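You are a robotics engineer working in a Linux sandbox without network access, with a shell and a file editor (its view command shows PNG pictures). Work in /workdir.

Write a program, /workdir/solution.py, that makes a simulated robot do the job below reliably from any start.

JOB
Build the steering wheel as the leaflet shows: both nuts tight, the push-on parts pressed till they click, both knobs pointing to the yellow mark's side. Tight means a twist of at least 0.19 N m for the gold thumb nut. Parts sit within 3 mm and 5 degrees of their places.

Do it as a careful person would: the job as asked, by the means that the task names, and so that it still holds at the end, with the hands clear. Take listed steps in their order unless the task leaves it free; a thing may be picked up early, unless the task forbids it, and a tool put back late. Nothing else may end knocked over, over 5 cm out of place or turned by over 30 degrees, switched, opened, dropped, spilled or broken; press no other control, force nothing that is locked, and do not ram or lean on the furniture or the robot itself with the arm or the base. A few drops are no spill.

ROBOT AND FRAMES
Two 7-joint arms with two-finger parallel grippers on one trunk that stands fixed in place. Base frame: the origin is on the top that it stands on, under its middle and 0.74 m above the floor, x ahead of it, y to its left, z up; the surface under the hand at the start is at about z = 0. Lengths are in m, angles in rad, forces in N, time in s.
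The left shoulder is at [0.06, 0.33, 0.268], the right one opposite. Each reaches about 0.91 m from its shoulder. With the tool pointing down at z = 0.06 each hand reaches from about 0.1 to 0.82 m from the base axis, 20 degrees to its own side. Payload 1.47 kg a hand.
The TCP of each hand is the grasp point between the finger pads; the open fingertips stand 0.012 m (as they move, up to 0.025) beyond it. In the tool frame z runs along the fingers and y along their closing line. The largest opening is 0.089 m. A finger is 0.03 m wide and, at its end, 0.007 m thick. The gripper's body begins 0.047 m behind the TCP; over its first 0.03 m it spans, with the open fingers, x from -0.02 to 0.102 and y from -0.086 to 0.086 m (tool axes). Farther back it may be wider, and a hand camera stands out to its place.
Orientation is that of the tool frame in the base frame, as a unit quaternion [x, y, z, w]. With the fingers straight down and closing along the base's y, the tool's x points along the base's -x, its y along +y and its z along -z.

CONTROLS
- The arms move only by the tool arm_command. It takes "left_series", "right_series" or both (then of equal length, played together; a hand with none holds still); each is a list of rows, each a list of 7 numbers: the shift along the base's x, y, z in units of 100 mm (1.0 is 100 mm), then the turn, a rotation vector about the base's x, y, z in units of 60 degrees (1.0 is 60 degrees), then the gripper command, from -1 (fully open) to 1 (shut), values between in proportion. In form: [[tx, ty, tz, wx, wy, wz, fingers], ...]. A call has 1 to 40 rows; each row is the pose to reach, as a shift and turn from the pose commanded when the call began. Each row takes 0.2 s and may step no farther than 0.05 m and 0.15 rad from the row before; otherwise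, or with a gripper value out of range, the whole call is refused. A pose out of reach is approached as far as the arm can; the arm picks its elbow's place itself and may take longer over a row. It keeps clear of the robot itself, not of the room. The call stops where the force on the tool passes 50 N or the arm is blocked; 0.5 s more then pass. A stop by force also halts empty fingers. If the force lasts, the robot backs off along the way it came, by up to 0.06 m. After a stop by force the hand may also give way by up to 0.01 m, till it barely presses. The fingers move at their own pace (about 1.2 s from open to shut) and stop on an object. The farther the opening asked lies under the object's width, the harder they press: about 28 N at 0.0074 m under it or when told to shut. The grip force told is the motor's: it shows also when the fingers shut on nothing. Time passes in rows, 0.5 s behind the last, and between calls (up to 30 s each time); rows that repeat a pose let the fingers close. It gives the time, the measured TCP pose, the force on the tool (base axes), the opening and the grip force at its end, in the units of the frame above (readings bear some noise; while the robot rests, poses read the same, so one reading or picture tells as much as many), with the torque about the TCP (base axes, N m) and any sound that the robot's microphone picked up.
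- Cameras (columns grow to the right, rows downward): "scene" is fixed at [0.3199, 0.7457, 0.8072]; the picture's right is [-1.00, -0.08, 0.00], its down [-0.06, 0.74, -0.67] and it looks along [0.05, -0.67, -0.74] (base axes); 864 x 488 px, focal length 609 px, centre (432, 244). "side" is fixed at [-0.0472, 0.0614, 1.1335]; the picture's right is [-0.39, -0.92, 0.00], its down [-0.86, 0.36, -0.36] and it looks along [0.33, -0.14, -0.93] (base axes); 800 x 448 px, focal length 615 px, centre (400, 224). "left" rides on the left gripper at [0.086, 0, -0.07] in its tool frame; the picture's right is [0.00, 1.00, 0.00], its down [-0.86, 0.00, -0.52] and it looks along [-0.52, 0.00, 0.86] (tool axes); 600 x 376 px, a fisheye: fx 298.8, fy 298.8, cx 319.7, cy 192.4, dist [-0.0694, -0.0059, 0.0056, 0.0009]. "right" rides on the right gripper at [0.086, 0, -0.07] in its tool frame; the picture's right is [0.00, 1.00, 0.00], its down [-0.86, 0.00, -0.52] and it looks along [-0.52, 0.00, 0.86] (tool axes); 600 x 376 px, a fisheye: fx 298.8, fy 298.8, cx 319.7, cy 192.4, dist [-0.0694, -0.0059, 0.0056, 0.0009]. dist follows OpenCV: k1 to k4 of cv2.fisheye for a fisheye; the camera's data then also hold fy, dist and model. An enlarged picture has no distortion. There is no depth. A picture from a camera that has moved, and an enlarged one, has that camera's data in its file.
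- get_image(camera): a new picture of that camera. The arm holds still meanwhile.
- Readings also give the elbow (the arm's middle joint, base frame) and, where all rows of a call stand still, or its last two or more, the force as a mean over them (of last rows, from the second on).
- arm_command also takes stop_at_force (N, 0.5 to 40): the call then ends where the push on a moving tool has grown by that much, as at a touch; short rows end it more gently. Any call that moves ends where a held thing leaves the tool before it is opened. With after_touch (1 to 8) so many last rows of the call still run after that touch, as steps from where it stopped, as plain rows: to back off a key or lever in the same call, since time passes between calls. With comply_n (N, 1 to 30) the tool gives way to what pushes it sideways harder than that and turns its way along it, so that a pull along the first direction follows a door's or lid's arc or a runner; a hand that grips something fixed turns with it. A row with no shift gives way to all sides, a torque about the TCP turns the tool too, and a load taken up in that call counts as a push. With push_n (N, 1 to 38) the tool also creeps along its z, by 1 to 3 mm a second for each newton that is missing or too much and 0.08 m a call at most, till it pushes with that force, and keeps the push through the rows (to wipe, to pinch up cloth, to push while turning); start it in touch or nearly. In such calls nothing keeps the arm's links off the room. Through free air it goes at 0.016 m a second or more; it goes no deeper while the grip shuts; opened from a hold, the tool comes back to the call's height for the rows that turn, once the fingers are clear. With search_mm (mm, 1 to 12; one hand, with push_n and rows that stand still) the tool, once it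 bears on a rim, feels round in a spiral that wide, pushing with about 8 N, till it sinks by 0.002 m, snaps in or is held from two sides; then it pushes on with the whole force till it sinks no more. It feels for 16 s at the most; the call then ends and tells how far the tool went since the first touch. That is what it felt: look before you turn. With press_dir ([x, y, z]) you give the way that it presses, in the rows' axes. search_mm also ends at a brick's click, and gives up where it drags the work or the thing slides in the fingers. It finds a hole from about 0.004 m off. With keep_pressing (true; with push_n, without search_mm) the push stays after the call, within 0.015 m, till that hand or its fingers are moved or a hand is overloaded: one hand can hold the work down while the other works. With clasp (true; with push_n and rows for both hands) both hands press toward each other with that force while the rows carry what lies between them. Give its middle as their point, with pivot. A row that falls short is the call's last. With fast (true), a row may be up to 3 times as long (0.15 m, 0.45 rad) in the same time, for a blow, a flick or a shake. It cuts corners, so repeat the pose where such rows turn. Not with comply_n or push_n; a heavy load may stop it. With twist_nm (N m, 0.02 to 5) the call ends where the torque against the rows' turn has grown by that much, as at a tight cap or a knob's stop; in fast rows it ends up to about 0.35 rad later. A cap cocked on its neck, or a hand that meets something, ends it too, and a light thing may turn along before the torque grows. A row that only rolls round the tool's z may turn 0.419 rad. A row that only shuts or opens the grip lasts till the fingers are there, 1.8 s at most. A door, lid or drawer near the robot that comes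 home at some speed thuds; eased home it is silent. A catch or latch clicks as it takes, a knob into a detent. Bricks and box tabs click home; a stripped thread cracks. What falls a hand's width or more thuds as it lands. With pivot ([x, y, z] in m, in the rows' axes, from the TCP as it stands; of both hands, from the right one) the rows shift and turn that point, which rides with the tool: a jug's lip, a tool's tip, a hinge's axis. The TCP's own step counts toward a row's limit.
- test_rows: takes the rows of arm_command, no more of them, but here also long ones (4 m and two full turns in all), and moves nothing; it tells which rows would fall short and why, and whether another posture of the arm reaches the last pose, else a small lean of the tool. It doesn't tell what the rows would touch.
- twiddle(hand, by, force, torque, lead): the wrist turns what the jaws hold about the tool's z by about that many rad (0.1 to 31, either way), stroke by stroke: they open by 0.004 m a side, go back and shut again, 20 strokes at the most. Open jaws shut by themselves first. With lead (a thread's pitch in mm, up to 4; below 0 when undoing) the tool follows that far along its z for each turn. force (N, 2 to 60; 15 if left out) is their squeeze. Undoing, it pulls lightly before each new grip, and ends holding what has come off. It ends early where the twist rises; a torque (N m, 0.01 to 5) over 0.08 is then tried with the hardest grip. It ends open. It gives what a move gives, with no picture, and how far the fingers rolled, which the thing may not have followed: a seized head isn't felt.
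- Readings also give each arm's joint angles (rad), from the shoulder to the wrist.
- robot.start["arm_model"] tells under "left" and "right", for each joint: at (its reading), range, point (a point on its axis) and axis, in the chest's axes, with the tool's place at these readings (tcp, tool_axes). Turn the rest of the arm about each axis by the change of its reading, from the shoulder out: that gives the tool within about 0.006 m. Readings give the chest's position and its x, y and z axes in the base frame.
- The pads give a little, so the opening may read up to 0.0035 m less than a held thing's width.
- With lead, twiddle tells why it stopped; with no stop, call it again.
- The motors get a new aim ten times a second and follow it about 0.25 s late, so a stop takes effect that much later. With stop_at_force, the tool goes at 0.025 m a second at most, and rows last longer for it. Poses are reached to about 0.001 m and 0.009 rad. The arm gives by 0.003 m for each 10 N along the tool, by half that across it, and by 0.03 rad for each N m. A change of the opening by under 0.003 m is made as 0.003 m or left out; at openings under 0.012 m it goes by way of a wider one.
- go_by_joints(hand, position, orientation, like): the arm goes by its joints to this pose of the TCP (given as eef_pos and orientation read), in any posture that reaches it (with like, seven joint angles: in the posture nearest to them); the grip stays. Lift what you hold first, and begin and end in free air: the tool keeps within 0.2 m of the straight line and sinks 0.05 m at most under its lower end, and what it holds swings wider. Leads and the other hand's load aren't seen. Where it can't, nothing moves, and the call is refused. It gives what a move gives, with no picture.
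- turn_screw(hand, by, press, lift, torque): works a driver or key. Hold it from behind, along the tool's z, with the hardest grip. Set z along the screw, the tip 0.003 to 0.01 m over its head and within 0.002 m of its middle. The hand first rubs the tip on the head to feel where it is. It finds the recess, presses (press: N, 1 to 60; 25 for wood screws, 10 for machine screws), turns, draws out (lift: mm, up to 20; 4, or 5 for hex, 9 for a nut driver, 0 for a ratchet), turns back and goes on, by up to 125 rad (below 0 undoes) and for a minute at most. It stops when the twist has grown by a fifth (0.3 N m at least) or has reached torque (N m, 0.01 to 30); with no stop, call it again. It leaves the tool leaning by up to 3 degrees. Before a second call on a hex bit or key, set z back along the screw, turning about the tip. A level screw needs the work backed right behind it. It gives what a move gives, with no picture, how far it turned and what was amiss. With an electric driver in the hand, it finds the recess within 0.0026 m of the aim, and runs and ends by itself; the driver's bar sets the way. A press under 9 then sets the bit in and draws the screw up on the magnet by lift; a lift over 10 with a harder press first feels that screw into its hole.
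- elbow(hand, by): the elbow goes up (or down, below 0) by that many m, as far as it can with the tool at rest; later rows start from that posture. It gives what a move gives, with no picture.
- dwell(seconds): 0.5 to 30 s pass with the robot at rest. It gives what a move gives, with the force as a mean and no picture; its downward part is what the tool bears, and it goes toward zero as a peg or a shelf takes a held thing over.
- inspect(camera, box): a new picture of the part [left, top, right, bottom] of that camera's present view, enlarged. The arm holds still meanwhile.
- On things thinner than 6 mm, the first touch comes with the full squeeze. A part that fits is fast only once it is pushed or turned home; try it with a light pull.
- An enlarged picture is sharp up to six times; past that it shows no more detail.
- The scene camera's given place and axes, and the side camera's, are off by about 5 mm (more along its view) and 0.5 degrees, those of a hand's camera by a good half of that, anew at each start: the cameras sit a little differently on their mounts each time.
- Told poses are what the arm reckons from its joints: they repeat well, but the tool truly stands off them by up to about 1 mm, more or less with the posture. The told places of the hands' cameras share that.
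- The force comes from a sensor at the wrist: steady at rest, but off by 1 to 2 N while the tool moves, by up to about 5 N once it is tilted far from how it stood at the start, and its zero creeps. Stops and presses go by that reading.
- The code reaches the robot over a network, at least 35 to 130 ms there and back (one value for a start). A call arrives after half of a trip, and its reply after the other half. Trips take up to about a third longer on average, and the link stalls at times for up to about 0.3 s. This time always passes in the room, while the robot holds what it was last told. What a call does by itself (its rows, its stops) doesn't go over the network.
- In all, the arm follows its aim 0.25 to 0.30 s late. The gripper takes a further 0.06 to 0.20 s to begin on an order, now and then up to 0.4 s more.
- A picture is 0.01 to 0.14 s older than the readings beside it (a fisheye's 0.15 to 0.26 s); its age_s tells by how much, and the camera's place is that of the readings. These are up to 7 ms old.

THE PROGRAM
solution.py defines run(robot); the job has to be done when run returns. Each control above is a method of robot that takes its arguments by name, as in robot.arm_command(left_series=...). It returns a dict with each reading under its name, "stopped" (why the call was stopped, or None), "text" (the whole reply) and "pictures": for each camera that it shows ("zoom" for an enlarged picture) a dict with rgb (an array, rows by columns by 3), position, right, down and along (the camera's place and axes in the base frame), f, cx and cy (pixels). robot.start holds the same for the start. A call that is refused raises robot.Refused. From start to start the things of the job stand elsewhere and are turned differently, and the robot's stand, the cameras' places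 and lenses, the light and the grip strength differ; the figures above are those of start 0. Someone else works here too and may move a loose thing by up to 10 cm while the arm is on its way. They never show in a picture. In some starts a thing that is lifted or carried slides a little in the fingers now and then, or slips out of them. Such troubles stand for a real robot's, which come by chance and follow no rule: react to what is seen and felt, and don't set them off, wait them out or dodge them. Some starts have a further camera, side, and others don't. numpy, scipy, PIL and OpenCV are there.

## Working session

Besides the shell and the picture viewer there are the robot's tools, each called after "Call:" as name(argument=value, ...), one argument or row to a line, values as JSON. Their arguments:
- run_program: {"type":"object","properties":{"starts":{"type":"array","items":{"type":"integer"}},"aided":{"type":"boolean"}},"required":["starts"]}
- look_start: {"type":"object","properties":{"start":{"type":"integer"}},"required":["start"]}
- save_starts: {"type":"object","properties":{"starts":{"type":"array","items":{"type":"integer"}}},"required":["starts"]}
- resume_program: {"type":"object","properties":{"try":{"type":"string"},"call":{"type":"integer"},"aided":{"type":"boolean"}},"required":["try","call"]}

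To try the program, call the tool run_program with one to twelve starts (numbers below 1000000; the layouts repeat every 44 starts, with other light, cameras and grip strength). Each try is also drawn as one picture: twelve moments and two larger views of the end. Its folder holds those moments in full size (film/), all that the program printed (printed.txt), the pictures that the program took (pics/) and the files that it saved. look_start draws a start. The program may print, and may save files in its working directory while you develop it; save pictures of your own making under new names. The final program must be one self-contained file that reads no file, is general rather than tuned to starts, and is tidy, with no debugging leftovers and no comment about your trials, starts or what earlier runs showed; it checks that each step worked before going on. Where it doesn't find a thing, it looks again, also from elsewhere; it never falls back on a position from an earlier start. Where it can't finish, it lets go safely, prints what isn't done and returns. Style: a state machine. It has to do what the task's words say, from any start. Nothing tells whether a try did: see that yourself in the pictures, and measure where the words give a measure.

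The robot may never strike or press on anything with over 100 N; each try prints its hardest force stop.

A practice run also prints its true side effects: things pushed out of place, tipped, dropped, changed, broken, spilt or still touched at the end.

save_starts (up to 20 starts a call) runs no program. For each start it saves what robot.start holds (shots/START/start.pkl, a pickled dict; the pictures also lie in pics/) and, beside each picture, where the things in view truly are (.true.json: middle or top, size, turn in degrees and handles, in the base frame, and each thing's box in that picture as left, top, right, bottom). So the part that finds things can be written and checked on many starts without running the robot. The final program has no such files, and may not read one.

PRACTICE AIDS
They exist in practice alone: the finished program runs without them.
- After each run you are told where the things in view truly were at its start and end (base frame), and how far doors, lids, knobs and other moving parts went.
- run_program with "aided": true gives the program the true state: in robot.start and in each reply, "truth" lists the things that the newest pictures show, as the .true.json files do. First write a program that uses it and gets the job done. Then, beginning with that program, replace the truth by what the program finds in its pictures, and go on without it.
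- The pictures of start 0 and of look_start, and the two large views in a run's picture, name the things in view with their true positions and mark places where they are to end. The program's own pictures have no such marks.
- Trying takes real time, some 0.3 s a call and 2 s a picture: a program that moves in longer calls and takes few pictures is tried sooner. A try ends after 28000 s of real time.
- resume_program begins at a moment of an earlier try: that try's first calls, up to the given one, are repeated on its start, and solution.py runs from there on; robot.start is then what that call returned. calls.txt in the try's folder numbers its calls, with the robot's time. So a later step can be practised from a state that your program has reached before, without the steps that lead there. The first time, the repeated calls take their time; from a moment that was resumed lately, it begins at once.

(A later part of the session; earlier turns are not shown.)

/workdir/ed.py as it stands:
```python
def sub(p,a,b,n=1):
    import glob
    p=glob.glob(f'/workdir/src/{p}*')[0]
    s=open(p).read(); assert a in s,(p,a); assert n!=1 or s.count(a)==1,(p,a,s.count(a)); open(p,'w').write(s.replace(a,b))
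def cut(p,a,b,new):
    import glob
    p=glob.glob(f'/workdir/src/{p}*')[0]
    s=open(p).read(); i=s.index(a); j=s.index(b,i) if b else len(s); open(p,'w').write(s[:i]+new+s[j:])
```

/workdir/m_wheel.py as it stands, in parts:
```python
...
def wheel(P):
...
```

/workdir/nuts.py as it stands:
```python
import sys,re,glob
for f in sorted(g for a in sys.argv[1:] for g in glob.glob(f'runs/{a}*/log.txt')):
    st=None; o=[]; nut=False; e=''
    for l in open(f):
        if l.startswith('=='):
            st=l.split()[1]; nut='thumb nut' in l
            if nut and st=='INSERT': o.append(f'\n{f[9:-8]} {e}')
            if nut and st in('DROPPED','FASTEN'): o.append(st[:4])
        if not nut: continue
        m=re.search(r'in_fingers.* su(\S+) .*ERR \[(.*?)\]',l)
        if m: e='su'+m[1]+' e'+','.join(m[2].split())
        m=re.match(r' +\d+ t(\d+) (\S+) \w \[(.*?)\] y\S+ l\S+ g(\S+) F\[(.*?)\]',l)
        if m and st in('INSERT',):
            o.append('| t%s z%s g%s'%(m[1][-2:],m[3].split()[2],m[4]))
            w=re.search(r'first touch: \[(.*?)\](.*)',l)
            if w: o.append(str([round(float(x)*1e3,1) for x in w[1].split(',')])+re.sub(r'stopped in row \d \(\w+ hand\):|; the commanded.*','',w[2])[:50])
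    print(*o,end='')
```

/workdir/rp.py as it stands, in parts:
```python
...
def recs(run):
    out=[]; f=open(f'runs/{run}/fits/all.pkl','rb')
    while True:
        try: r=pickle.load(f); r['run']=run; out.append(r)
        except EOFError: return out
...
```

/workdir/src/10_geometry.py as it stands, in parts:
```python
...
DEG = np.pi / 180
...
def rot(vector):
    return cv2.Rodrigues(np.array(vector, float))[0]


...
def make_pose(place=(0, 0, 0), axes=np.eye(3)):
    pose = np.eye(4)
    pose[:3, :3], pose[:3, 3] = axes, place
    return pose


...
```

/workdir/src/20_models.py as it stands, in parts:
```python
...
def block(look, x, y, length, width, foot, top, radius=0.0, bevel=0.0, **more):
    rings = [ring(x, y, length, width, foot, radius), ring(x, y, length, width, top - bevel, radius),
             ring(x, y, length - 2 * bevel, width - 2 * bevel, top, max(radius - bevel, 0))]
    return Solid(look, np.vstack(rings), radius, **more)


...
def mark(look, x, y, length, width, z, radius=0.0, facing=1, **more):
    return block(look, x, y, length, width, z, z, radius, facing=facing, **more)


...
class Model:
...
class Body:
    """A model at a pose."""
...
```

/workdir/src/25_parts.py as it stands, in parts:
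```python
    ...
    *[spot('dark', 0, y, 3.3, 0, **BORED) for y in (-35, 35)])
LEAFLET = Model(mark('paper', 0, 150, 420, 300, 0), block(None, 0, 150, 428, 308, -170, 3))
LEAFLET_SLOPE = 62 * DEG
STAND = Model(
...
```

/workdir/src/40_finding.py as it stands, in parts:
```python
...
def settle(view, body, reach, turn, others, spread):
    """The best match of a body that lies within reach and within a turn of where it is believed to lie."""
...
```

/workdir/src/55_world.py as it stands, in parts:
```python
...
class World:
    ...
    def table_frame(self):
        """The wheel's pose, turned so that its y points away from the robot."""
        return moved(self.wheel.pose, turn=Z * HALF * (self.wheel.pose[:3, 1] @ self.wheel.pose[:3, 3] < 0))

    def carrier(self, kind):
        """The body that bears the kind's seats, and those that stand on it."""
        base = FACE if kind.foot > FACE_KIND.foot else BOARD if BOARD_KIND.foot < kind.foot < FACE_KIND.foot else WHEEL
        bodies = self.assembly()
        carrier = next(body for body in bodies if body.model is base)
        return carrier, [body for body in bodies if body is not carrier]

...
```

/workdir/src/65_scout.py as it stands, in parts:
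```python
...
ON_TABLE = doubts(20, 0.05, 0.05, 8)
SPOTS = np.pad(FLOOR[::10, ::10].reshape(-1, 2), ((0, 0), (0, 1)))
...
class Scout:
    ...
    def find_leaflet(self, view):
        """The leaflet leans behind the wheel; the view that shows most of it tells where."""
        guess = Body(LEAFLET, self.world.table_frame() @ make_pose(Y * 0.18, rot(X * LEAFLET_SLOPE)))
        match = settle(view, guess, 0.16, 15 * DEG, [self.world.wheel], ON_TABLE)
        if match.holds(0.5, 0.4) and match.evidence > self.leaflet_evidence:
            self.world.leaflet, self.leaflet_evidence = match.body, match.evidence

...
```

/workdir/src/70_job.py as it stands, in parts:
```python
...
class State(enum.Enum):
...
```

```bash
cd /workdir && cat src/70_job.py; cat build.sh odd.sh leafmoves.py x/quick.py
```

```text
# ---------------------------------------------------------------- the job

MOST_TRIES = 30             # rounds of planning for one part
OVER_RIM = 12 * MM          # a part is lined up this far above its seat's rim
NUT_TORQUE = 0.25
NUT_RUN = 22                # a nut that is tight after fewer rad than this has jammed on its way


class State(enum.Enum):
    SURVEY, CHOOSE, FIND, PLAN, APPROACH, GRASP, SET_DOWN, CARRY, ALIGN, INSERT, FASTEN, CHECK, PRESS, TURN = range(14)
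    DROPPED, BLOCKED, FINISH, DONE = range(14, 18)


class Job:
    """Each state is a method of the same name that returns the next state."""

    def __init__(self, robot):
        readings = dict(robot.start)
        self.robot, self.world = robot, World()
        self.arms = [Arm(robot, readings, side) for side in ('left', 'right')]
        self.planner = Planner(self.world, self.arms)
        self.scout = Scout(self.world, self.planner)
        self.arm, self.part, self.seat, self.way = self.arms[0], None, None, None
        self.visits = collections.Counter()         # of each state, for the present part
        self.last_seen, self.felt_home, self.skew, self.rolled = None, False, 0.0, 0.0

    def run(self):
        state = State.SURVEY
        while state is not State.DONE:
            self.visits[state] += 1
            try:
                state = getattr(self, state.name.lower())()
            except Dropped:
                state = State.DROPPED
            except (Blocked, self.robot.Refused):
                state = State.BLOCKED

    @property
    def kind(self):
        return self.part.kind

    # Finding

    def survey(self):
        world, scout = self.world, self.scout
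        for arm in self.arms:
            arm.calibrate()
        ahead = np.exp(-(norm(SPOTS - X * 0.35) / 0.3) ** 2)
        if not scout.search(lambda: world.wheel, ahead, 20, self.arms):
            return State.FINISH
        scout.start_over()
        scout.search(lambda: world.leaflet and not any(map(world.missing, KINDS)), np.ones(len(SPOTS)), 16, self.arms)
        return State.CHOOSE

    def choose(self):
        """Takes up the leaflet's next step, with the part that lies nearest to a free seat of its kind."""
        world = self.world
        kind = next((part.kind for part in world.parts if not part.seat), None)
        if kind is None:
            return State.FINISH
        parts = [part for part in world.parts if part.kind is kind]
        free = set(kind.seats) - {part.seat for part in parts}
        pairs = [(part, seat) for part in parts if not part.seat for seat in free]
        self.part, self.seat = min(pairs, key=lambda pair: apart(pair[0].body.pose, world.seat_pose(kind, pair[1]))
                                   if pair[0].body else np.inf)
        self.visits.clear()
        self.scout.start_over()
        self.last_seen, self.felt_home = None, False
        return State.PLAN if self.part.body else State.FIND

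    def find(self):
        """Looks for the part, or for another of its kind that isn't known yet."""
        world, self.part.body = self.world, None
        spare = [part for part in world.missing(self.kind) if part is not self.part]
        if self.scout.seek(self.kind, lambda: len(world.missing(self.kind)) <= len(spare), self.arm, self.last_seen):
            self.part = self.part if self.part.body else spare[0]
            return State.PLAN
        if not self.scout.ghosts or self.visits[State.FIND] > MOST_TRIES / 2:
            return State.FINISH
        self.scout.start_over()
        return State.FIND

    def lose(self):
        """Gives up the belief in where the part lies."""
        body, self.part.body = self.part.body, None
        self.last_seen = body.middle
        self.scout.ghosts += [body.middle] * bool(body.raised)
        return State.FIND

    def look_closely(self, reach):
        """Finds the part again within reach of where it is believed to lie, and tells whether it is there."""
        kind, believed = self.kind, self.part.body
        view = self.arm.zoom(believed.middle, kind.model.span + reach)
        match = recognise(view, kind, believed.footing, reach, self.world.bodies(self.part), believed)
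        there = self.scout.credible(view, kind, match, 0.45, 0.3)
        self.part.body = turned_like(kind, match.body, believed) if there else believed
        return there

    # Picking

    def plan(self):
        if self.visits[State.PLAN] > MOST_TRIES:
            return State.FINISH
        self.way = self.planner.best(self.part, self.seat)
        if not self.way:
            return self.lose() if self.visits[State.FIND] < 8 else State.FINISH
        self.arm = self.way.arm
        return State.APPROACH

    def approach(self):
        """Comes down over the part in two stages and looks from each; if it isn't as thought, plans anew."""
        arm, way, planner = self.arm, self.way, self.planner
        idle, planned = planner.other(arm), self.part.body.pose @ way.grip
        if not (planner.travel(idle, planner.parking(idle)) and planner.travel(arm, planner.way_up(planned, HOVER))):
            raise Blocked
        for height, least_opening, reach in ((HOVER, 0.05, 0.02), (0.035, 0, 0.008)):
            arm.grip(max(way.opening, least_opening))
            arm.move(planner.way_up(self.part.body.pose @ way.grip, height), CAREFUL)
            if not self.look_closely(reach):
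                return self.lose()
            pose = self.part.body.pose @ way.grip
            station = planner.pickup(arm, self.part, way.grip, way.width, self.world.obstacles(self.part))
            if not station or norm((pose - planned)[:3, 3]) > 0.015 or angle_between(pose, planned) > 12 * DEG:
                return State.PLAN
            way.opening = station.opening
        arm.grip(way.opening)
        return State.GRASP

    def grasp(self):
        """Comes down on the part and shuts the fingers. A nut that has caught on its stud already isn't lifted."""
        arm, way_up, pose = self.arm, self.planner.way_up, self.part.body.pose @ self.way.grip
        if not arm.reaches([way_up(pose, LEAD_IN), pose]):
            raise Blocked
        arm.move(way_up(pose, LEAD_IN), GENTLE)
        if arm.touch(pose, 5, 4 * MM):
            arm.move(way_up(arm.aim, 1.5 * MM))
            if norm((arm.aim - pose)[:3, 3]) > 5 * MM:
                raise Blocked
        arm.grip(0)
        if abs(arm.gap - self.way.width) > 3.5 * MM:
            arm.grip(self.way.opening)
            raise Blocked
        on_stud = self.kind.fastening == 'screw' and self.world.at_seat(self.part, self.seat)
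        arm.load, self.part.body = Body(self.kind.model, inverse(self.way.grip)), None
        if on_stud and arm.tug():
            return State.FASTEN
        self.visits[State.INSERT], self.rolled = 0, 0.0
        arm.move(way_up(arm.aim, LEAD_IN), GENTLE)
        return State.SET_DOWN if self.way.turn is None else State.CARRY

    def bring(self, goal):
        """Takes the load to the goal, low over the table where that can be done."""
        poses = self.planner.low_route(self.arm, goal, self.part)
        if poses and self.arm.reaches(poses[::-max(len(poses) // 8, 1)][::-1]):
            self.arm.follow(poses, CAREFUL)
        elif not self.planner.travel(self.arm, goal, self.part):
            raise Blocked

    def set_down(self):
        """Lays the part on a free spot of the table and looks how it has come to rest."""
        arm = self.arm
        self.bring(moved(self.way.goal, Z * 0.02))
        arm.touch(moved(self.way.goal, Z * -0.004), 3, 3 * MM)
        self.part.body = self.planner.fallen(self.kind, arm.held)
        arm.release(12 * MM)
        arm.rise(HOVER)
        arm.grip(max(arm.opening, 0.05))
        return State.PLAN if self.look_closely(0.025) else self.lose()

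    # Mounting

    @property
    def seated(self):
        return Body(self.kind.model, self.world.seat_pose(self.kind, self.seat, self.way.turn))

    def goal(self, height=0.0):
        """The tool's pose with the load this far above its seat."""
        return moved(self.seated.pose @ inverse(self.arm.load.pose), Z * height)

    def height_left(self):
        return self.arm.pose[2, 3] - self.goal()[2, 3]

    def over_rim(self):
        return self.goal((self.kind.rim - self.kind.foot) * MM + OVER_RIM)

    def carry(self):
        self.bring(self.over_rim())
        return State.ALIGN

    def look_at_seat(self, hider):
        """A picture of the seat, by which the wheel's place is set right. The hider covers some of it."""
        world = self.world
        view = self.arm.zoom(self.seated.pose[:3, 3], self.kind.model.span + 0.05)
        carrier, inside = world.carrier(self.kind)
        match = pinpoint(view, carrier, [*inside, hider])
        if match.holds(0.45 if apart(match.body.pose, carrier.pose) < 6 * MM else 0.6, 0.08):
            world.place_wheel(match.body.pose)
            view.eye = view.eye - Z * (match.body.middle - carrier.middle)[2]
        return view

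    def align(self):
        """Measures the part in the fingers and its seat in one picture, and moves until they are in line."""
        arm = self.arm
        for _ in range(4):
            view = self.look_at_seat(arm.held)
            match = in_fingers(view, arm.held, arm.pose[:3, :3])
            if match.holds(0.35, 0.15):
                held = pointing(view, match.body) if self.kind.pointer else match.body
                arm.load = held.at(inverse(arm.pose) @ held.pose)
            elif self.visits[State.BLOCKED] < 2:
                raise Blocked
            corners = apply(arm.load.pose, self.kind.model.corners)
            error = norm((apply(self.over_rim(), corners) - apply(arm.pose, corners))[:, :2]).max()
            arm.move(self.over_rim(), GENTLE)
            if error < 2.5 * MM:
                break
        return State.INSERT

    def insert(self):
        """Lowers the part until it bears, and feels for the hole if it stands on the rim.
        A nut that gave no sign, or sank as low as beside its stud, counts only if its thread has caught."""
        arm, fastening = self.arm, self.kind.fastening
        arm.sounds.clear()
        arm.touch(self.goal(-6 * MM))
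        if fastening != 'screw' and self.height_left() < 2.6 * MM:
            return State.FASTEN
        found = arm.push(6, search_mm=3)['stopped']
        if fastening == 'screw' and not (found and self.height_left() > 1.5 * MM):
            found = arm.tug()
        elif fastening == 'press':
            found = found or self.height_left() < 3.5 * MM
        elif fastening == 'lay' and found:
            arm.touch(self.goal(-6 * MM))
        if found and self.height_left() < (3 if fastening == 'lay' else 7) * MM:
            return State.FASTEN
        arm.withdraw(self.over_rim()[2, 3] - arm.pose[2, 3])
        if self.visits[State.INSERT] > 2:
            raise Blocked
        return State.ALIGN

    def fasten(self):
        """Screws a nut tight, and lets go. A push-on part is pressed only when it has been seen to stand right."""
        self.felt_home = self.screw() if self.kind.fastening == 'screw' else self.kind.fastening == 'lay'
        self.let_go()
        return State.CHECK

    def let_go(self):
        self.arm.load = None
        self.arm.grip(max(self.arm.opening, self.way.width + 5 * MM))
        self.arm.withdraw(0.04)

    def screw(self):
        """Runs the nut down its stud and tells whether it got tight at the foot. One that has jammed is undone."""
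        arm = self.arm
        for _ in range(4):
            reply = arm.twiddle(by=31, force=15, torque=NUT_TORQUE, lead=1.0)
            self.rolled += abs(reply['fingers rolled'])
            if 'rose to the torque' in reply['text']:
                if self.rolled >= NUT_RUN:
                    return True
                arm.twiddle(by=-self.rolled - 3, force=40, torque=2 * NUT_TORQUE, lead=-1.0)
                self.rolled = 0.0
                break
            if arm.gap < self.way.width or self.rolled > 2 * NUT_RUN:
                break
        return False

    def check(self):
        """Looks how the part sits. It is pressed or turned if need be, and taken again if it is off its seat."""
        kind, visits = self.kind, self.visits
        self.arm.grip(max(self.arm.opening, 0.05))
        view = self.look_at_seat(self.seated)
        match = settle(view, self.seated, 5 * MM, 20 * DEG * (kind.period > 0), [], doubts(4, 3, 2, 6))
        body = pointing(view, match.body) if kind.pointer else match.body
        offset, self.last_seen = body.middle - self.seated.middle, body.middle
        self.skew = wrap(heading(body.pose[:3, 0]) - heading(self.seated.pose[:3, 0])) * kind.pointer
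        slack, tilt = (3.5 * MM, 2.5 * DEG) if kind.fastening == 'lay' else (4.5 * MM, 7 * DEG)
        in_line = match.holds(0.45, 0.3) and norm(offset[:2]) < slack and body.tilt < tilt
        clicked = 'snap' in self.arm.sounds
        crooked = clicked and abs(self.skew) > 4 * DEG and visits[State.FASTEN] < 3
        if self.felt_home and not crooked and (in_line or kind.fastening != 'lay' or visits[State.CHECK] > 2):
            self.part.seat = self.seat
            return State.CHOOSE
        if in_line and not crooked and kind.fastening == 'press' and visits[State.PRESS] < visits[State.FASTEN]:
            return State.TURN if abs(self.skew) > 1.8 * DEG and not clicked and visits[State.TURN] < 5 else State.PRESS
        self.part.body, self.felt_home = body if match.holds() else None, False
        return State.PLAN if self.part.body else State.FIND

    def press(self):
        """Presses the part with the tips of the shut fingers, ever harder until it clicks."""
        arm = self.arm
        top = self.seated.pose[:3, 3] + Z * (self.kind.model.high[2] + fingertip(0))
        top = make_pose(top, tool_axes(tool_angles(arm.aim)[0]))
        arm.grip(0)
        arm.move(moved(top, Z * 0.012), GENTLE)
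        arm.touch(moved(top, Z * -0.004))
        for force in (20, 30, 38):
            if 'snap' not in arm.sounds:
                arm.push(force, slant=0.35)
        if 'snap' not in arm.sounds:
            arm.shove(-2.5 * MM, 3)
        self.felt_home = 'snap' in arm.sounds
        arm.withdraw(0.03)
        return State.CHECK

    def turn(self):
        """Takes a knob by its sides again and turns it by what its pointer is off; once it has clicked it is fast."""
        arm, pose = self.arm, self.seated.pose @ self.way.grip
        arm.grip(self.way.width + 6 * MM)
        arm.move(moved(pose, Z * 0.022), GENTLE)
        if not arm.touch(moved(pose, Z * 2 * MM), 5, 4 * MM):
            arm.grip(0)
            arm.follow([moved(arm.aim, turn=Z * -self.skew, pivot=self.seated.middle)], twist_nm=0.1)
        self.let_go()
        return State.CHECK

    # Mishaps and the end

    def dropped(self):
        arm = self.arm
        self.last_seen, arm.load = arm.held.middle, None
        arm.grip(0.05)
        return State.FIND

    def blocked(self):
        """Draws back. A load is put down again, and a grasp that has failed isn't preferred next time."""
        arm = self.arm
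        if self.visits[State.BLOCKED] > MOST_TRIES or not self.part:
            return State.FINISH
        rise = max(np.clip(arm.aim[2, 3] + 0.03, 0.11, 0.16) - arm.aim[2, 3], 0)
        way_up = [self.planner.way_up(arm.aim, height) for height in (min(rise, LEAD_IN), rise)]
        arm.follow(way_up, CAREFUL, stop_at_force=20)
        if arm.load:
            self.way = self.planner.putting_back(arm, self.part)
            return State.SET_DOWN if self.way else State.FINISH
        if not self.part.body:
            return State.CHECK if self.felt_home else State.FIND
        self.part.failed += [self.part.body.pose @ self.way.grip] if self.way else []
        return State.PLAN

    def finish(self):
        for arm in self.arms:
            try:
                if arm.load:
                    arm.touch(at_height(arm.aim, 0), 3, 5 * MM)
                    arm.release()
                    arm.rise(0.05)
                self.planner.travel(arm, self.planner.parking(arm))
            except (Dropped, Blocked, self.robot.Refused):
                arm.load = None
        undone = [part.kind.name for part in self.world.parts if not part.seat]
        print('Not mounted: ' + ', '.join(undone) if undone else 'The steering wheel is built.')
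        return State.DONE


def run(robot):
    Job(robot).run()
#!/bin/bash
# build.sh final | dev [extra.py]
cd /workdir
if [ "$1" = final ]; then cat src/[1-8]*.py > solution.py; else cat src/[1-9]*.py $2 > solution.py; fi
python3 -c "import solution" && wc -l solution.py
#!/bin/bash
# only the unusual sequences
python3 /workdir/seq.py "$@" | sed -E 's/^( survey [0-9]+s):.*/\1/' | grep -Ev "s: (p a )+g (set (p a )+g )*c al in (S )?f( [0-9]+ [0-9]+T)? ck( pr [0-9]+! ck)?$|: FIN$" | cut -c1-${W:-300}
python3 /workdir/leafmoves.py $(for r in "$@"; do echo ${r:0:3}; done | sort -u)
from rp import *
import os
for run in sorted(os.listdir('runs')):
    if run[:3] not in sys.argv[1:] or not os.path.exists(f'runs/{run}/fits/all.pkl'): continue
    last=None; out=[]
    for r in recs(run):
        for t in r['truth'] or []:
            if 'leaflet' in t['name']:
                c=np.array([*np.array(t['centre'][:2])*1e3,t['yaw']])
                if last is not None and abs(c-last).max()>1.5: out.append(f"#{r['call']} {r['state']} {c-last}")
                if last is None or abs(c-last).max()>1.5: last=c
    if out: print(run,*out[:4])

MOST_TRIES = 9
```

```bash
cd /workdir && cat t_leaf3.py; cat rp.py | head -60; ls shots | tr '\n' ' '; ls runs | tail -30 | tr '\n' ' '
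```

```text
from rp import *
V=pickle.load(open('leafviews.pkl','rb'))
sl=62*DEG
M={'sheet':Model(mark('paper',0,150,420,300,0),block(None,0,150,426,306,-170,0)),
   'wedge':Model(Solid('paper',[(x,y,z) for x in(-210,210) for y,z in((0,0),(300,0),(91,-170))]))}
name=sys.argv[1]; m=M[name]; best={}
for run,r,t in V:
    v=rview(r); g=un(r['args']); g0=g[0]
    guess=Body(m,make_pose(g0.pose[:3,3],rot(Z*heading(g0.pose[:3,0]))@rot(X*sl)))
    a=settle(v,guess,0.16,15*DEG,g[3],ON_TABLE)
    R=rot(Z*t['yaw']*DEG); e=(a.body.pose[:3,3]-(np.array([*t['centre'][:2],0])-R@Y*.0965))@R*1e3
    if a.holds(.5,.4) and a.evidence>best.get(run,(0,))[0]: best[run]=(a.evidence,a.support,a.share,e[0],e[1],wrap(heading(a.body.pose[:3,0])-t['yaw']*DEG)/DEG)
B=np.array(list(best.values())); print(name,len(best),'of',len({r for r,_,_ in V}),'mean',B.mean(0),'sd',B.std(0),'min',B.min(0),'max',B.max(0))
print({k:np.round(v[3:],1).tolist() for k,v in best.items() if max(abs(v[3]),abs(v[4]))>6})
from dev import *
import time
MOD={k.name:k.model for k in KINDS}; MOD.update(wheel=WHEEL,leaflet=LEAFLET,stand=STAND); KN={k.name:k for k in KINDS}
def recs(run):
    out=[]; f=open(f'runs/{run}/fits/all.pkl','rb')
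    while True:
        try: r=pickle.load(f); r['run']=run; out.append(r)
        except EOFError: return out
def un(x):
    if isinstance(x,tuple): return Body(MOD[x[0]],x[1]) if x[0] else None
    if isinstance(x,list): return [y for y in map(un,x) if y is not None]
    return KN[x] if isinstance(x,str) else x
def rview(r):
    p=dict(r['cam'],rgb=cv2.imread(f"runs/{r['run']}/fits/{r['call']:04d}.png")[...,::-1])
    return View(p,r['eye']-np.array(p['position']),[Body(hand_model(r['gap']),r['tool'])],r['hue'])
def redo(r): return getattr(S,r['fn'])(rview(r),*un(r['args']))
def others(r):
    a=un(r['args']); return next((x for x in a if isinstance(x,list)),[])
if __name__=='__main__':
    out=[]
    for a in sys.argv[1:]:
        run,calls=a.split(':'); R=recs(run)
        for c in map(int,calls.split(',')):
            rs=[r for r in R if r['call']==c and r['result'][0]]
            if not rs: out.append(cv2.resize(cv2.imread(glob.glob(f'runs/{run}/pics/{c:03d}_*.png')[0]),(600,600))); continue
            v=rview(rs[0]); out.append(cv2.resize(draw(v,[un(r['result']) for r in rs],others(rs[-1]),1,text=f"{run} {c} {rs[0]['state']}"),(600,600)))
    mont('v/a.png',out,min(3,len(out)))
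0 1 10 11 12 13 14 15 16 17 18 19 2 20 21 22 23 24 25 26 27 28 29 3 30 31 32 33 4 5 6 7 8 9 034_start59 034_start60 034_start61 034_start62 034_start63 034_start64 035_start58 035_start65 035_start66 035_start67 035_start68 035_start69 035_start70 035_start71 035_start72 035_start73 035_start74 035_start75 036_start10 036_start20 036_start25 036_start26 036_start48 036_start52 036_start58 036_start65 036_start66 036_start69 036_start74 036_start75 
```

```bash
cd /workdir && cat > t_rel.py <<'E'
from rp import *
import os
seen={}
for run in sorted(os.listdir('runs')):
    if not os.path.exists(f'runs/{run}/fits/all.pkl'): continue
    s=int(run.split('start')[1].split('_')[0])%44 if 'start' in run else None
    if s in seen or s is None: continue
    L=W=None
    try:
      for r in recs(run):
        for t in r['truth'] or []:
            if 'leaflet' in t['name'] and L is None: L=t
            if 'wheel' in t['name'] and W is None: W=t
        if L and W: break
    except Exception as e: continue
    if L and W:
        seen[s]=1
        d=np.array(L['centre'])-W['centre']; a=np.radians(L['yaw'])
        print(s,run,'W',np.round(np.array(W['centre'][:2])*1e3),W['yaw'],'L',np.round(np.array(L['centre'][:2])*1e3),L['yaw'],'rel',np.round(1e3*np.array([d[0]*np.cos(a)+d[1]*np.sin(a),-d[0]*np.sin(a)+d[1]*np.cos(a)])))
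E
python3 t_rel.py 2>&1 | tail -40
```

```text
0 022_start0 W [381. -70.] -90.0 L [652. -74.] -89.0 rel [  9. 271.]
11 022_start11 W [381. 130.] -90.0 L [677. 125.] -89.0 rel [ 10. 296.]
25 022_start25 W [381.  30.] -90.0 L [659. 147.] -88.0 rel [-107.  282.]
7 022_start7 W [ 390. -133.] -45.0 L [575. 108.] -46.0 rel [-45. 300.]
10 023_start10 W [381. -20.] -90.0 L [672. -17.] -91.0 rel [ -8. 291.]
9 023_start9 W [331. 130.] -90.0 L [620.  65.] -89.0 rel [ 70. 288.]
13 025_start13 W [381.  80.] -90.0 L [658.  53.] -86.0 rel [ 46. 274.]
1 026_start1 W [381. -70.] -90.0 L [670. -61.] -90.0 rel [ -9. 289.]
2 026_start2 W [381. -20.] -90.0 L [632. -81.] -94.0 rel [ 43. 255.]
3 026_start3 W [381. -70.] -90.0 L [681. -74.] -91.0 rel [ -1. 300.]
4 026_start4 W [331. -70.] -90.0 L [633. -54.] -89.0 rel [-11. 302.]
5 027_start5 W [381.  80.] -90.0 L [673.  56.] -90.0 rel [ 24. 292.]
6 027_start6 W [382.  30.] -90.0 L [649.  26.] -89.0 rel [  9. 267.]
8 027_start8 W [381. -70.] -90.0 L [672. -83.] -90.0 rel [ 13. 291.]
12 028_start12 W [381.  30.] -90.0 L [665.  32.] -91.0 rel [ -7. 284.]
14 028_start14 W [381. -70.] -90.0 L [653. -22.] -97.0 rel [-81. 264.]
15 028_start15 W [381. 130.] -90.0 L [666. 100.] -92.0 rel [ 20. 286.]
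16 028_start16 W [381. -70.] -90.0 L [685. -70.] -90.0 rel [  0. 304.]
17 029_start17 W [382.  30.] -90.0 L [663.  84.] -89.0 rel [-49. 282.]
18 029_start18 W [381. -70.] -90.0 L [ 670. -156.] -89.0 rel [ 91. 287.]
19 029_start19 W [381. -20.] -90.0 L [647. -93.] -96.0 rel [ 45. 272.]
20 029_start20 W [381.  30.] -90.0 L [678.  74.] -89.0 rel [-39. 298.]
21 029_start21 W [332.  80.] -90.0 L [618. 159.] -93.0 rel [-94. 281.]
22 029_start22 W [381. -70.] -90.0 L [647.  47.] -88.0 rel [-108.  270.]
23 029_start23 W [381. -70.] -90.0 L [671. -94.] -92.0 rel [ 14. 291.]
24 029_start24 W [382.  30.] -90.0 L [651.  14.] -96.0 rel [-12. 269.]
26 030_start26 W [381. -70.] -90.0 L [ 649. -128.] -88.0 rel [ 67. 266.]
27 030_start27 W [331. -70.] -90.0 L [631. -85.] -89.0 rel [ 20. 300.]
28 030_start28 W [ 381. -170.] -90.0 L [ 669. -126.] -92.0 rel [-54. 286.]
29 030_start29 W [ 331. -120.] -90.0 L [ 576. -163.] -92.0 rel [ 34. 246.]
30 032_start30 W [331. -20.] -90.0 L [608. -56.] -91.0 rel [ 31. 278.]
31 032_start31 W [331. -20.] -90.0 L [615.   4.] -86.0 rel [ -4. 285.]
32 032_start32 W [ 331. -120.] -90.0 L [ 633. -101.] -89.0 rel [-14. 302.]
33 032_start33 W [382.  80.] -90.0 L [676.  86.] -89.0 rel [ -1. 294.]
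```

```bash
cd /workdir && cat > e1.py <<'E'
from ed import *
sub('25',"""LEAFLET = Model(mark('paper', 0, 150, 420, 300, 0), block(None, 0, 150, 428, 308, -170, 3))
""","""LEAFLET = Model(mark('paper', 0, 150, 420, 300, 0), block(None, 0, 150, 426, 306, -170, 0))
LEAFLET_ROOM = Model(block(None, 0, 150, 660, 306, -170, 25))       # kept clear if the leaflet isn't seen
""")
sub('55',"""    def carrier(self, kind):""","""    def behind_wheel(self):
        \"\"\"The pose of a sheet that leans squarely behind the wheel.\"\"\"
        return self.table_frame() @ make_pose(Y * 0.18, rot(X * LEAFLET_SLOPE))

    def carrier(self, kind):""")
sub('65',"""        guess = Body(LEAFLET, self.world.table_frame() @ make_pose(Y * 0.18, rot(X * LEAFLET_SLOPE)))
        match = settle(view, guess, 0.16, 15 * DEG, [self.world.wheel], ON_TABLE)
""","""        match = settle(view, Body(LEAFLET, self.world.behind_wheel()), 0.16, 15 * DEG, [self.world.wheel], ON_TABLE)
""")
sub('70',"""np.ones(len(SPOTS)), 16, self.arms)
        return State.CHOOSE""","""np.ones(len(SPOTS)), 16, self.arms)
        world.leaflet = world.leaflet or Body(LEAFLET_ROOM, world.behind_wheel())
        return State.CHOOSE""")
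E
python3 e1.py && ./build.sh dev x/quick.py && sed -i "s/^M={'sheet'/M={'real':LEAFLET,'sheet'/" t_leaf3.py && time python3 t_leaf3.py real 2>&1 | tail -4; cat dev.py | head -20
```

```text
2235 solution.py
real 31 of 31 mean [ 0.55  0.83  0.6  -0.1   1.56 -0.12] sd [0.09 0.08 0.11 1.6  2.43 0.25] min [ 0.37  0.72  0.41 -2.93 -4.19 -0.52] max [0.74 0.99 0.83 4.93 6.78 0.43]
{'035_start69': [0.9, 6.8, 0.1]}
import sys,glob,pickle,json,numpy as np,cv2
np.set_printoptions(suppress=True,linewidth=200,precision=2)
import types
S=types.ModuleType('sol'); sys.modules['sol']=S
exec(compile(''.join(open(f).read() for f in sorted(glob.glob('/workdir/src/[1-8]*.py'))),'sol','exec'),S.__dict__)
globals().update({k:v for k,v in S.__dict__.items() if not k.startswith('__')})
from mont import mont
from lib0 import truth
def load(f): return pickle.load(open(f,'rb'))
def toolpose(p):
    h=p['hand']; st=p['state']; return make_pose(st[h+'_eef_pos'],Rotation.from_quat(st[h+'_orientation']).as_matrix())
def draw(view,bodies,others=(),k=1.5,crop=None,text=None):
    im=cv2.resize((255*(view.rgb[...,::-1].clip(0,255)/255)**.65).astype(np.uint8),None,fx=k,fy=k,interpolation=cv2.INTER_CUBIC)
    for b in bodies:
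        e=outline(view,b,[o for o in others if o is not b])
        if not len(e.points): continue
        fin=max(0.7*MM*view.scale(b.pose[:3,3]),1.6); o,st=trace(view,e,fin)
        for x,oo,ss in zip(view.project(e.points),o,st): cv2.circle(im,tuple(int(v) for v in ((x+.5)*k-.5)*16),12,(0,255,0) if abs(oo)<0.6*fin and ss>0.36 else (0,0,255),-1,cv2.LINE_AA,4)
    if crop:
        c=view.project(bodies[0].pose[:3,3])*k; r=int(crop*view.scale(bodies[0].pose[:3,3])*k); im=cv2.resize(cv2.getRectSubPix(im,(2*r,2*r),(float(c[0]),float(c[1]))),(450,450))
real	0m7.534s
user	0m7.456s
sys	0m0.185s
```

Call:
run_program(
  starts=[10,26,58,69,74,66],
  aided=true,
)

```text
start 10: the program ran to its end; ended at 1218 s after 637 calls; force stops 0; side effects: none; picture: runs/037_start10/film.png
truly, at the start (base frame, m): green circuit board middle [0.656, 0.437, 0.006], turned -121.0 degrees; aluminium face plate middle [0.416, -0.232, 0.008], turned 5.0 degrees; dash display middle [0.127, 0.221, 0.01], turned 106.0 degrees; shift light bar middle [0.309, 0.146, 0.006], turned -10.0 degrees; gold thumb nut middle [0.295, -0.186, 0.008], turned 177.0 degrees; gold thumb nut middle [0.538, 0.085, 0.008], turned -88.0 degrees; orange knob middle [0.259, -0.454, 0.009], turned -41.0 degrees; purple knob middle [0.53, 0.376, 0.009], turned -6.0 degrees; red button cap middle [0.665, -0.273, 0.007], turned -1.0 degrees; yellow button cap middle [0.253, -0.11, 0.007], turned -159.0 degrees; green button cap middle [0.202, -0.257, 0.007], turned -83.0 degrees; blue button cap middle [0.426, -0.47, 0.007], turned 150.0 degrees; red hand grip middle [0.457, 0.305, 0.01], turned -86.0 degrees; red hand grip middle [0.462, -0.352, 0.01], turned 77.0 degrees; carbon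 wheel plate middle [0.381, -0.02, 0.044], turned -90.0 degrees; leaflet middle [0.672, -0.017, 0.133], turned -91.0 degrees
truly, at the end (base frame, m): green circuit board middle [0.378, -0.02, 0.056], turned -93.0 degrees; aluminium face plate middle [0.378, -0.02, 0.074], turned -93.0 degrees; dash display middle [0.39, -0.02, 0.062], turned -93.0 degrees; shift light bar middle [0.422, -0.021, 0.062], turned 87.0 degrees; gold thumb nut middle [0.335, -0.084, 0.077], turned 167.0 degrees; gold thumb nut middle [0.341, 0.048, 0.077], turned -47.0 degrees; orange knob middle [0.347, 0.016, 0.08], turned -94.0 degrees; purple knob middle [0.343, -0.054, 0.08], turned -94.0 degrees; red button cap middle [0.417, 0.036, 0.078], turned 88.0 degrees; yellow button cap middle [0.381, 0.038, 0.078], turned -147.0 degrees; green button cap middle [0.411, -0.08, 0.078], turned -39.0 degrees; blue button cap middle [0.375, -0.078, 0.078], turned -95.0 degrees; red hand grip middle [0.383, 0.098, 0.056], turned -92.0 degrees; red hand grip middle [0.373, -0.138, 0.056], turned 87.0 degrees
The steering wheel is built.

start 26: the program ran to its end; ended at 1106 s after 620 calls; force stops 0; side effects: none; picture: runs/037_start26/film.png
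truly, at the start (base frame, m): green circuit board middle [0.17, 0.089, 0.006], turned -6.0 degrees; aluminium face plate middle [0.453, -0.34, 0.008], turned -87.0 degrees; dash display middle [0.138, -0.079, 0.01], turned -154.0 degrees; shift light bar middle [0.333, 0.196, 0.006], turned 79.0 degrees; gold thumb nut middle [0.231, -0.246, 0.008], turned 13.0 degrees; gold thumb nut middle [0.249, -0.09, 0.008], turned 170.0 degrees; orange knob middle [0.308, -0.249, 0.009], turned 107.0 degrees; purple knob middle [0.48, -0.048, 0.009], turned 75.0 degrees; red button cap middle [0.412, -0.562, 0.007], turned 142.0 degrees; yellow button cap middle [0.151, -0.175, 0.007], turned -147.0 degrees; green button cap middle [0.415, -0.503, 0.007], turned -155.0 degrees; blue button cap middle [0.314, -0.475, 0.007], turned 71.0 degrees; red hand grip middle [0.408, 0.138, 0.01], turned 2.0 degrees; red hand grip middle [0.623, -0.435, 0.01], turned -65.0 degrees; carbon wheel plate middle [0.381, -0.07, 0.044], turned -90.0 degrees; leaflet middle [0.649, -0.128, 0.133], turned -88.0 degrees
truly, at the end (base frame, m): green circuit board middle [0.377, -0.07, 0.056], turned -88.0 degrees; aluminium face plate middle [0.377, -0.07, 0.074], turned -89.0 degrees; dash display middle [0.389, -0.069, 0.062], turned -88.0 degrees; shift light bar middle [0.421, -0.069, 0.062], turned 92.0 degrees; gold thumb nut middle [0.336, -0.005, 0.076], turned 12.0 degrees; gold thumb nut middle [0.34, -0.137, 0.077], turned 117.0 degrees; orange knob middle [0.343, -0.036, 0.08], turned -88.0 degrees; purple knob middle [0.345, -0.106, 0.08], turned -89.0 degrees; red button cap middle [0.412, -0.011, 0.078], turned 147.0 degrees; yellow button cap middle [0.376, -0.012, 0.078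], turned -147.0 degrees; green button cap middle [0.415, -0.127, 0.078], turned -51.0 degrees; blue button cap middle [0.379, -0.128, 0.078], turned 146.0 degrees; red hand grip middle [0.374, 0.048, 0.056], turned -88.0 degrees; red hand grip middle [0.381, -0.188, 0.056], turned -88.0 degrees
The steering wheel is built.

start 58: the program ran to its end; ended at 1161 s after 620 calls; force stops 0; side effects: none; picture: runs/037_start58/film.png
truly, at the start (base frame, m): green circuit board middle [0.433, 0.203, 0.006], turned 71.0 degrees; aluminium face plate middle [0.405, -0.365, 0.008], turned -117.0 degrees; dash display middle [0.252, 0.287, 0.01], turned -98.0 degrees; shift light bar middle [0.587, 0.339, 0.006], turned -170.0 degrees; gold thumb nut middle [0.126, 0.117, 0.008], turned 69.0 degrees; gold thumb nut middle [0.309, 0.153, 0.008], turned 48.0 degrees; orange knob middle [0.525, -0.356, 0.009], turned 25.0 degrees; purple knob middle [0.437, 0.325, 0.009], turned -137.0 degrees; red button cap middle [0.227, -0.013, 0.007], turned -68.0 degrees; yellow button cap middle [0.248, -0.255, 0.007], turned 162.0 degrees; green button cap middle [0.07, -0.203, 0.007], turned -149.0 degrees; blue button cap middle [0.232, -0.41, 0.007], turned 50.0 degrees; red hand grip middle [0.68, 0.278, 0.01], turned -1.0 degrees; red hand grip middle [0.596, -0.528, 0.01], turned -70.0 degrees; carbon wheel plate middle [0.381, -0.07, 0.044], turned -90.0 degrees; leaflet middle [0.653, -0.022, 0.133], turned -97.0 degrees
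truly, at the end (base frame, m): green circuit board middle [0.378, -0.069, 0.056], turned -90.0 degrees; aluminium face plate middle [0.379, -0.07, 0.074], turned -90.0 degrees; dash display middle [0.39, -0.069, 0.062], turned -90.0 degrees; shift light bar middle [0.422, -0.07, 0.062], turned 90.0 degrees; gold thumb nut middle [0.337, -0.136, 0.076], turned 37.0 degrees; gold thumb nut middle [0.338, -0.004, 0.076], turned 45.0 degrees; orange knob middle [0.346, -0.035, 0.08], turned -90.0 degrees; purple knob middle [0.345, -0.105, 0.08], turned -90.0 degrees; red button cap middle [0.415, -0.012, 0.078], turned -111.0 degrees; yellow button cap middle [0.379, -0.012, 0.078], turned 175.0 degrees; green button cap middle [0.414, -0.128, 0.078], turned 166.0 degrees; blue button cap middle [0.378, -0.128, 0.078], turned 135.0 degrees; red hand grip middle [0.379, 0.048, 0.056], turned -90.0 degrees; red hand grip middle [0.377, -0.188, 0.056], turned -90.0 degrees
The steering wheel is built.

start 69: the program ran to its end; ended at 1200 s after 653 calls; force stops 0; side effects: none; picture: runs/037_start69/film.png
truly, at the start (base frame, m): green circuit board middle [0.384, 0.459, 0.006], turned -157.0 degrees; aluminium face plate middle [0.414, -0.289, 0.008], turned 26.0 degrees; dash display middle [0.169, 0.294, 0.01], turned 132.0 degrees; shift light bar middle [0.313, 0.328, 0.006], turned -90.0 degrees; gold thumb nut middle [0.385, 0.225, 0.008], turned -111.0 degrees; gold thumb nut middle [0.277, 0.024, 0.008], turned 75.0 degrees; orange knob middle [0.212, -0.227, 0.009], turned -123.0 degrees; purple knob middle [0.503, 0.211, 0.009], turned 79.0 degrees; red button cap middle [0.259, -0.048, 0.007], turned 155.0 degrees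; yellow button cap middle [0.508, 0.034, 0.007], turned 19.0 degrees; green button cap middle [0.424, -0.406, 0.007], turned 161.0 degrees; blue button cap middle [0.187, -0.021, 0.007], turned -114.0 degrees; red hand grip middle [0.657, 0.431, 0.01], turned 90.0 degrees; red hand grip middle [0.623, -0.307, 0.01], turned -165.0 degrees; leaflet middle [0.659, 0.147, 0.133], turned -88.0 degrees; carbon wheel plate middle [0.382, 0.03, 0.044], turned -90.0 degrees
truly, at the end (base frame, m): green circuit board middle [0.378, 0.03, 0.056], turned -90.0 degrees; aluminium face plate middle [0.378, 0.03, 0.074], turned -91.0 degrees; dash display middle [0.39, 0.03, 0.062], turned -90.0 degrees; shift light bar middle [0.422, 0.03, 0.062], turned 90.0 degrees; gold thumb nut middle [0.339, 0.096, 0.076], turned -153.0 degrees; gold thumb nut middle [0.337, -0.036, 0.077], turned 115.0 degrees; orange knob middle [0.346, 0.066, 0.08], turned -91.0 degrees; purple knob middle [0.345, -0.004, 0.08], turned -90.0 degrees; red button cap middle [0.415, 0.088, 0.078], turned 171.0 degrees; yellow button cap middle [0.379, 0.088, 0.078], turned 37.0 degrees; green button cap middle [0.414, -0.028, 0.078], turned 171.0 degrees; blue button cap middle [0.378, -0.028, 0.078], turned -67.0 degrees; red hand grip middle [0.379, 0.148, 0.056], turned 90.0 degrees; red hand grip middle [0.377, -0.088, 0.056], turned -91.0 degrees
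The steering wheel is built.

start 74: the program ran to its end; ended at 1165 s after 607 calls; force stops 0; side effects: none; picture: runs/037_start74/film.png
truly, at the start (base frame, m): green circuit board middle [0.35, 0.207, 0.006], turned 1.0 degrees; aluminium face plate middle [0.371, -0.259, 0.008], turned -159.0 degrees; dash display middle [0.449, 0.065, 0.01], turned 111.0 degrees; shift light bar middle [0.381, 0.355, 0.006], turned 38.0 degrees; gold thumb nut middle [0.181, -0.18, 0.008], turned -177.0 degrees; gold thumb nut middle [0.134, 0.189, 0.008], turned 110.0 degrees; orange knob middle [0.604, -0.309, 0.009], turned 39.0 degrees; purple knob middle [0.635, 0.238, 0.009], turned -125.0 degrees; red button cap middle [0.51, -0.411, 0.007], turned 94.0 degrees; yellow button cap middle [0.523, -0.312, 0.007], turned 105.0 degrees; green button cap middle [0.224, -0.042, 0.007], turned 60.0 degrees; blue button cap middle [0.221, -0.358, 0.007], turned -47.0 degrees; red hand grip middle [0.276, 0.411, 0.01], turned -161.0 degrees; red hand grip middle [0.368, -0.496, 0.01], turned -102.0 degrees; leaflet middle [0.608, -0.056, 0.133], turned -91.0 degrees; carbon wheel plate middle [0.331, -0.02, 0.044], turned -90.0 degrees
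truly, at the end (base frame, m): green circuit board middle [0.328, -0.02, 0.056], turned -90.0 degrees; aluminium face plate middle [0.328, -0.02, 0.074], turned -91.0 degrees; dash display middle [0.34, -0.02, 0.062], turned -90.0 degrees; shift light bar middle [0.372, -0.02, 0.062], turned -91.0 degrees; gold thumb nut middle [0.287, -0.086, 0.077], turned 110.0 degrees; gold thumb nut middle [0.288, 0.046, 0.076], turned 95.0 degrees; orange knob middle [0.296, 0.015, 0.08], turned -89.0 degrees; purple knob middle [0.295, -0.055, 0.08], turned -91.0 degrees; red button cap middle [0.365, 0.038, 0.078], turned 96.0 degrees; yellow button cap middle [0.329, 0.038, 0.078], turned -164.0 degrees; green button cap middle [0.364, -0.078, 0.078], turned 28.0 degrees; blue button cap middle [0.328, -0.078, 0.078], turned 13.0 degrees; red hand grip middle [0.329, 0.098, 0.056], turned 90.0 degrees; red hand grip middle [0.327, -0.138, 0.056], turned -91.0 degrees
The steering wheel is built.

start 66: the program ran to its end; ended at 1147 s after 608 calls; force stops 0; side effects: none; picture: runs/037_start66/film.png
truly, at the start (base frame, m): green circuit board middle [0.339, 0.351, 0.006], turned -32.0 degrees; aluminium face plate middle [0.528, -0.567, 0.008], turned 45.0 degrees; dash display middle [0.158, 0.012, 0.01], turned 77.0 degrees; shift light bar middle [0.369, 0.168, 0.006], turned 18.0 degrees; gold thumb nut middle [0.507, 0.141, 0.008], turned -3.0 degrees; gold thumb nut middle [0.244, 0.166, 0.008], turned -50.0 degrees; orange knob middle [0.268, -0.366, 0.009], turned -122.0 degrees; purple knob middle [0.58, 0.378, 0.009], turned -62.0 degrees; red button cap middle [0.299, -0.254, 0.007], turned -28.0 degrees; yellow button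 cap middle [0.257, -0.02, 0.007], turned 42.0 degrees; green button cap middle [0.215, -0.122, 0.007], turned -25.0 degrees; blue button cap middle [0.25, -0.467, 0.007], turned -32.0 degrees; red hand grip middle [0.505, -0.025, 0.01], turned 175.0 degrees; red hand grip middle [0.341, -0.37, 0.01], turned 11.0 degrees; carbon wheel plate middle [0.381, -0.07, 0.044], turned -90.0 degrees; leaflet middle [0.647, 0.047, 0.133], turned -88.0 degrees
truly, at the end (base frame, m): green circuit board middle [0.378, -0.07, 0.056], turned -93.0 degrees; aluminium face plate middle [0.378, -0.071, 0.074], turned -93.0 degrees; dash display middle [0.39, -0.071, 0.062], turned -93.0 degrees; shift light bar middle [0.422, -0.073, 0.062], turned -93.0 degrees; gold thumb nut middle [0.335, -0.134, 0.077], turned -4.0 degrees; gold thumb nut middle [0.341, -0.002, 0.076], turned -58.0 degrees; orange knob middle [0.347, -0.034, 0.08], turned -93.0 degrees; purple knob middle [0.343, -0.104, 0.08], turned -94.0 degrees; red button cap middle [0.417, -0.014, 0.078], turned -46.0 degrees; yellow button cap middle [0.381, -0.013, 0.078], turned 41.0 degrees; green button cap middle [0.411, -0.13, 0.078], turned -32.0 degrees; blue button cap middle [0.375, -0.128, 0.078], turned 100.0 degrees; red hand grip middle [0.383, 0.048, 0.056], turned -93.0 degrees; red hand grip middle [0.373, -0.188, 0.056], turned 88.0 degrees
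The steering wheel is built.
```

```bash
cd /workdir && ./odd.sh $(ls runs | grep ^037); python3 nuts.py $(ls runs | grep ^037) 2>&1 | tail -14; cp -r src src_bak5
```

```text
## 037_start10
 survey 44s
 light bar 120s: p a g set p a g set REF REF REF p a g c al in f ck pr 20! ck
 display 120s: p a g set p a FIND <z10 t0/0 e1> p a g c al in f ck pr 20! ck
## 037_start26
 survey 44s
 face plate 44s: p a FIND <z8 t0/0 e2> p a g c al in f ck
 thumb nut 201s: p a g set p a g c al in S- f 19 12T ck
## 037_start58
 survey 60s
 thumb nut 190s: p a g c al in S f 18 15 0T ck
 yellow cap 88s: p a g set p a g c al in S- f ck pr 30! ck
## 037_start66
 survey 38s
 display 78s: p a FIND <z10 t0/0 e2> p a g c al in f ck pr 30! ck
 thumb nut 185s: p a g c al in S- f 18 14T ck
## 037_start69
 survey 51s
 light bar 126s: p a g set p a g set REF REF p a g c al in f ck pr 20! ck
 display 120s: p a g set DROP FIND <z10 t0/0 e1> p a g set p a g c al in f ck pr 30! ck
 thumb nut 169s: p a g c al in S- f 21 11T ck
## 037_start74
 survey 38s
 thumb nut 196s: p a g set p a g c al in S- f 20 12T ck
 hand grip 69s: p a g c al in S- f ck pr 20! ck
 hand grip 65s: p a g c al in S- f ck pr 20! ck

start10 su0.83 e-1.2,-0.4,0.3 | t01 z105.9 g22.4 | t12 z105.3 g22.1 [-2.2, 1.0, -0.3]  it sank and bears again, or is held from two sid FAST 
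start10 su0.93 e0.,1.6,-0.6 | t78 z105.5 g23.0 | t86 z105.2 g23.0 [0.1, 0.3, -0.3]  it sank and bears again, or is held from two sid FAST
start26 su0.86 e0.2,-1.,0.3 | t07 z106. g22.0 | t13 z105.6 g22.0 [0.7, -0.3, -0.3]  it sank and bears again, or is held from two sid FAST 
start26 su0.88 e0.6,-1.8,-0.6 | t85 z106. g22.9 | t02 z105.1 g22.0 [-3.3, -1.4, -0.7] | t03 z105.1 g22.0 | t04 z105.1 g22.0 FAST
start58 su0.84 e-1.7,0.5,-1. | t29 z105.9 g22.8 | t36 z105.4 g22.4 [-0.2, -0.9, -0.3]  it sank and bears again, or is held from two sid FAST 
start58 su0.90 e-1.4,-2.1,-0.5 | t19 z106.6 g22.8 | t25 z106.2 g22.4 [-0.3, 0.4, -0.4]  it sank and bears again, or is held from two sid FAST
start66 su0.91 e0.6,1.4,-1. | t54 z106.1 g22.0 | t65 z105.5 g22.0 [-1.1, 0.1, -0.4]  it sank and bears again, or is held from two sid FAST 
start66 su0.89 e1.5,1.6,0. | t31 z105.5 g22.7 | t48 z104.3 g22.4 [-2.3, 0.7, -1.0] | t49 z104.3 g22.7 | t50 z104.3 g22.7 FAST
start69 su0.91 e-0.3,-1.7,0.5 | t08 z107.5 g22.4 | t15 z107.3 g22.1 [-0.8, -0.1, -0.4]  it sank and bears again, or is held from two sid FAST 
start69 su0.84 e0.2,-1.3,-0.7 | t72 z106.3 g22.7 | t89 z105.3 g22.4 [-4.0, -2.3, -0.8] | t90 z105.3 g22.1 FAST
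start74 su0.83 e0.7,-1.1,-0.9 | t03 z105.1 g22.0 | t20 z104.5 g22.0 [0.9, -1.2, -0.8] | t22 z104.3 g22.0 | t23 z104.3 g22.0 FAST 
start74 su0.87 e-0.4,0.6,0.2 | t04 z106.3 g22.4 | t18 z105.7 g22.0 [-1.4, 0.4, -0.4]  it sank and bears again, or is held from two sid FAST
```

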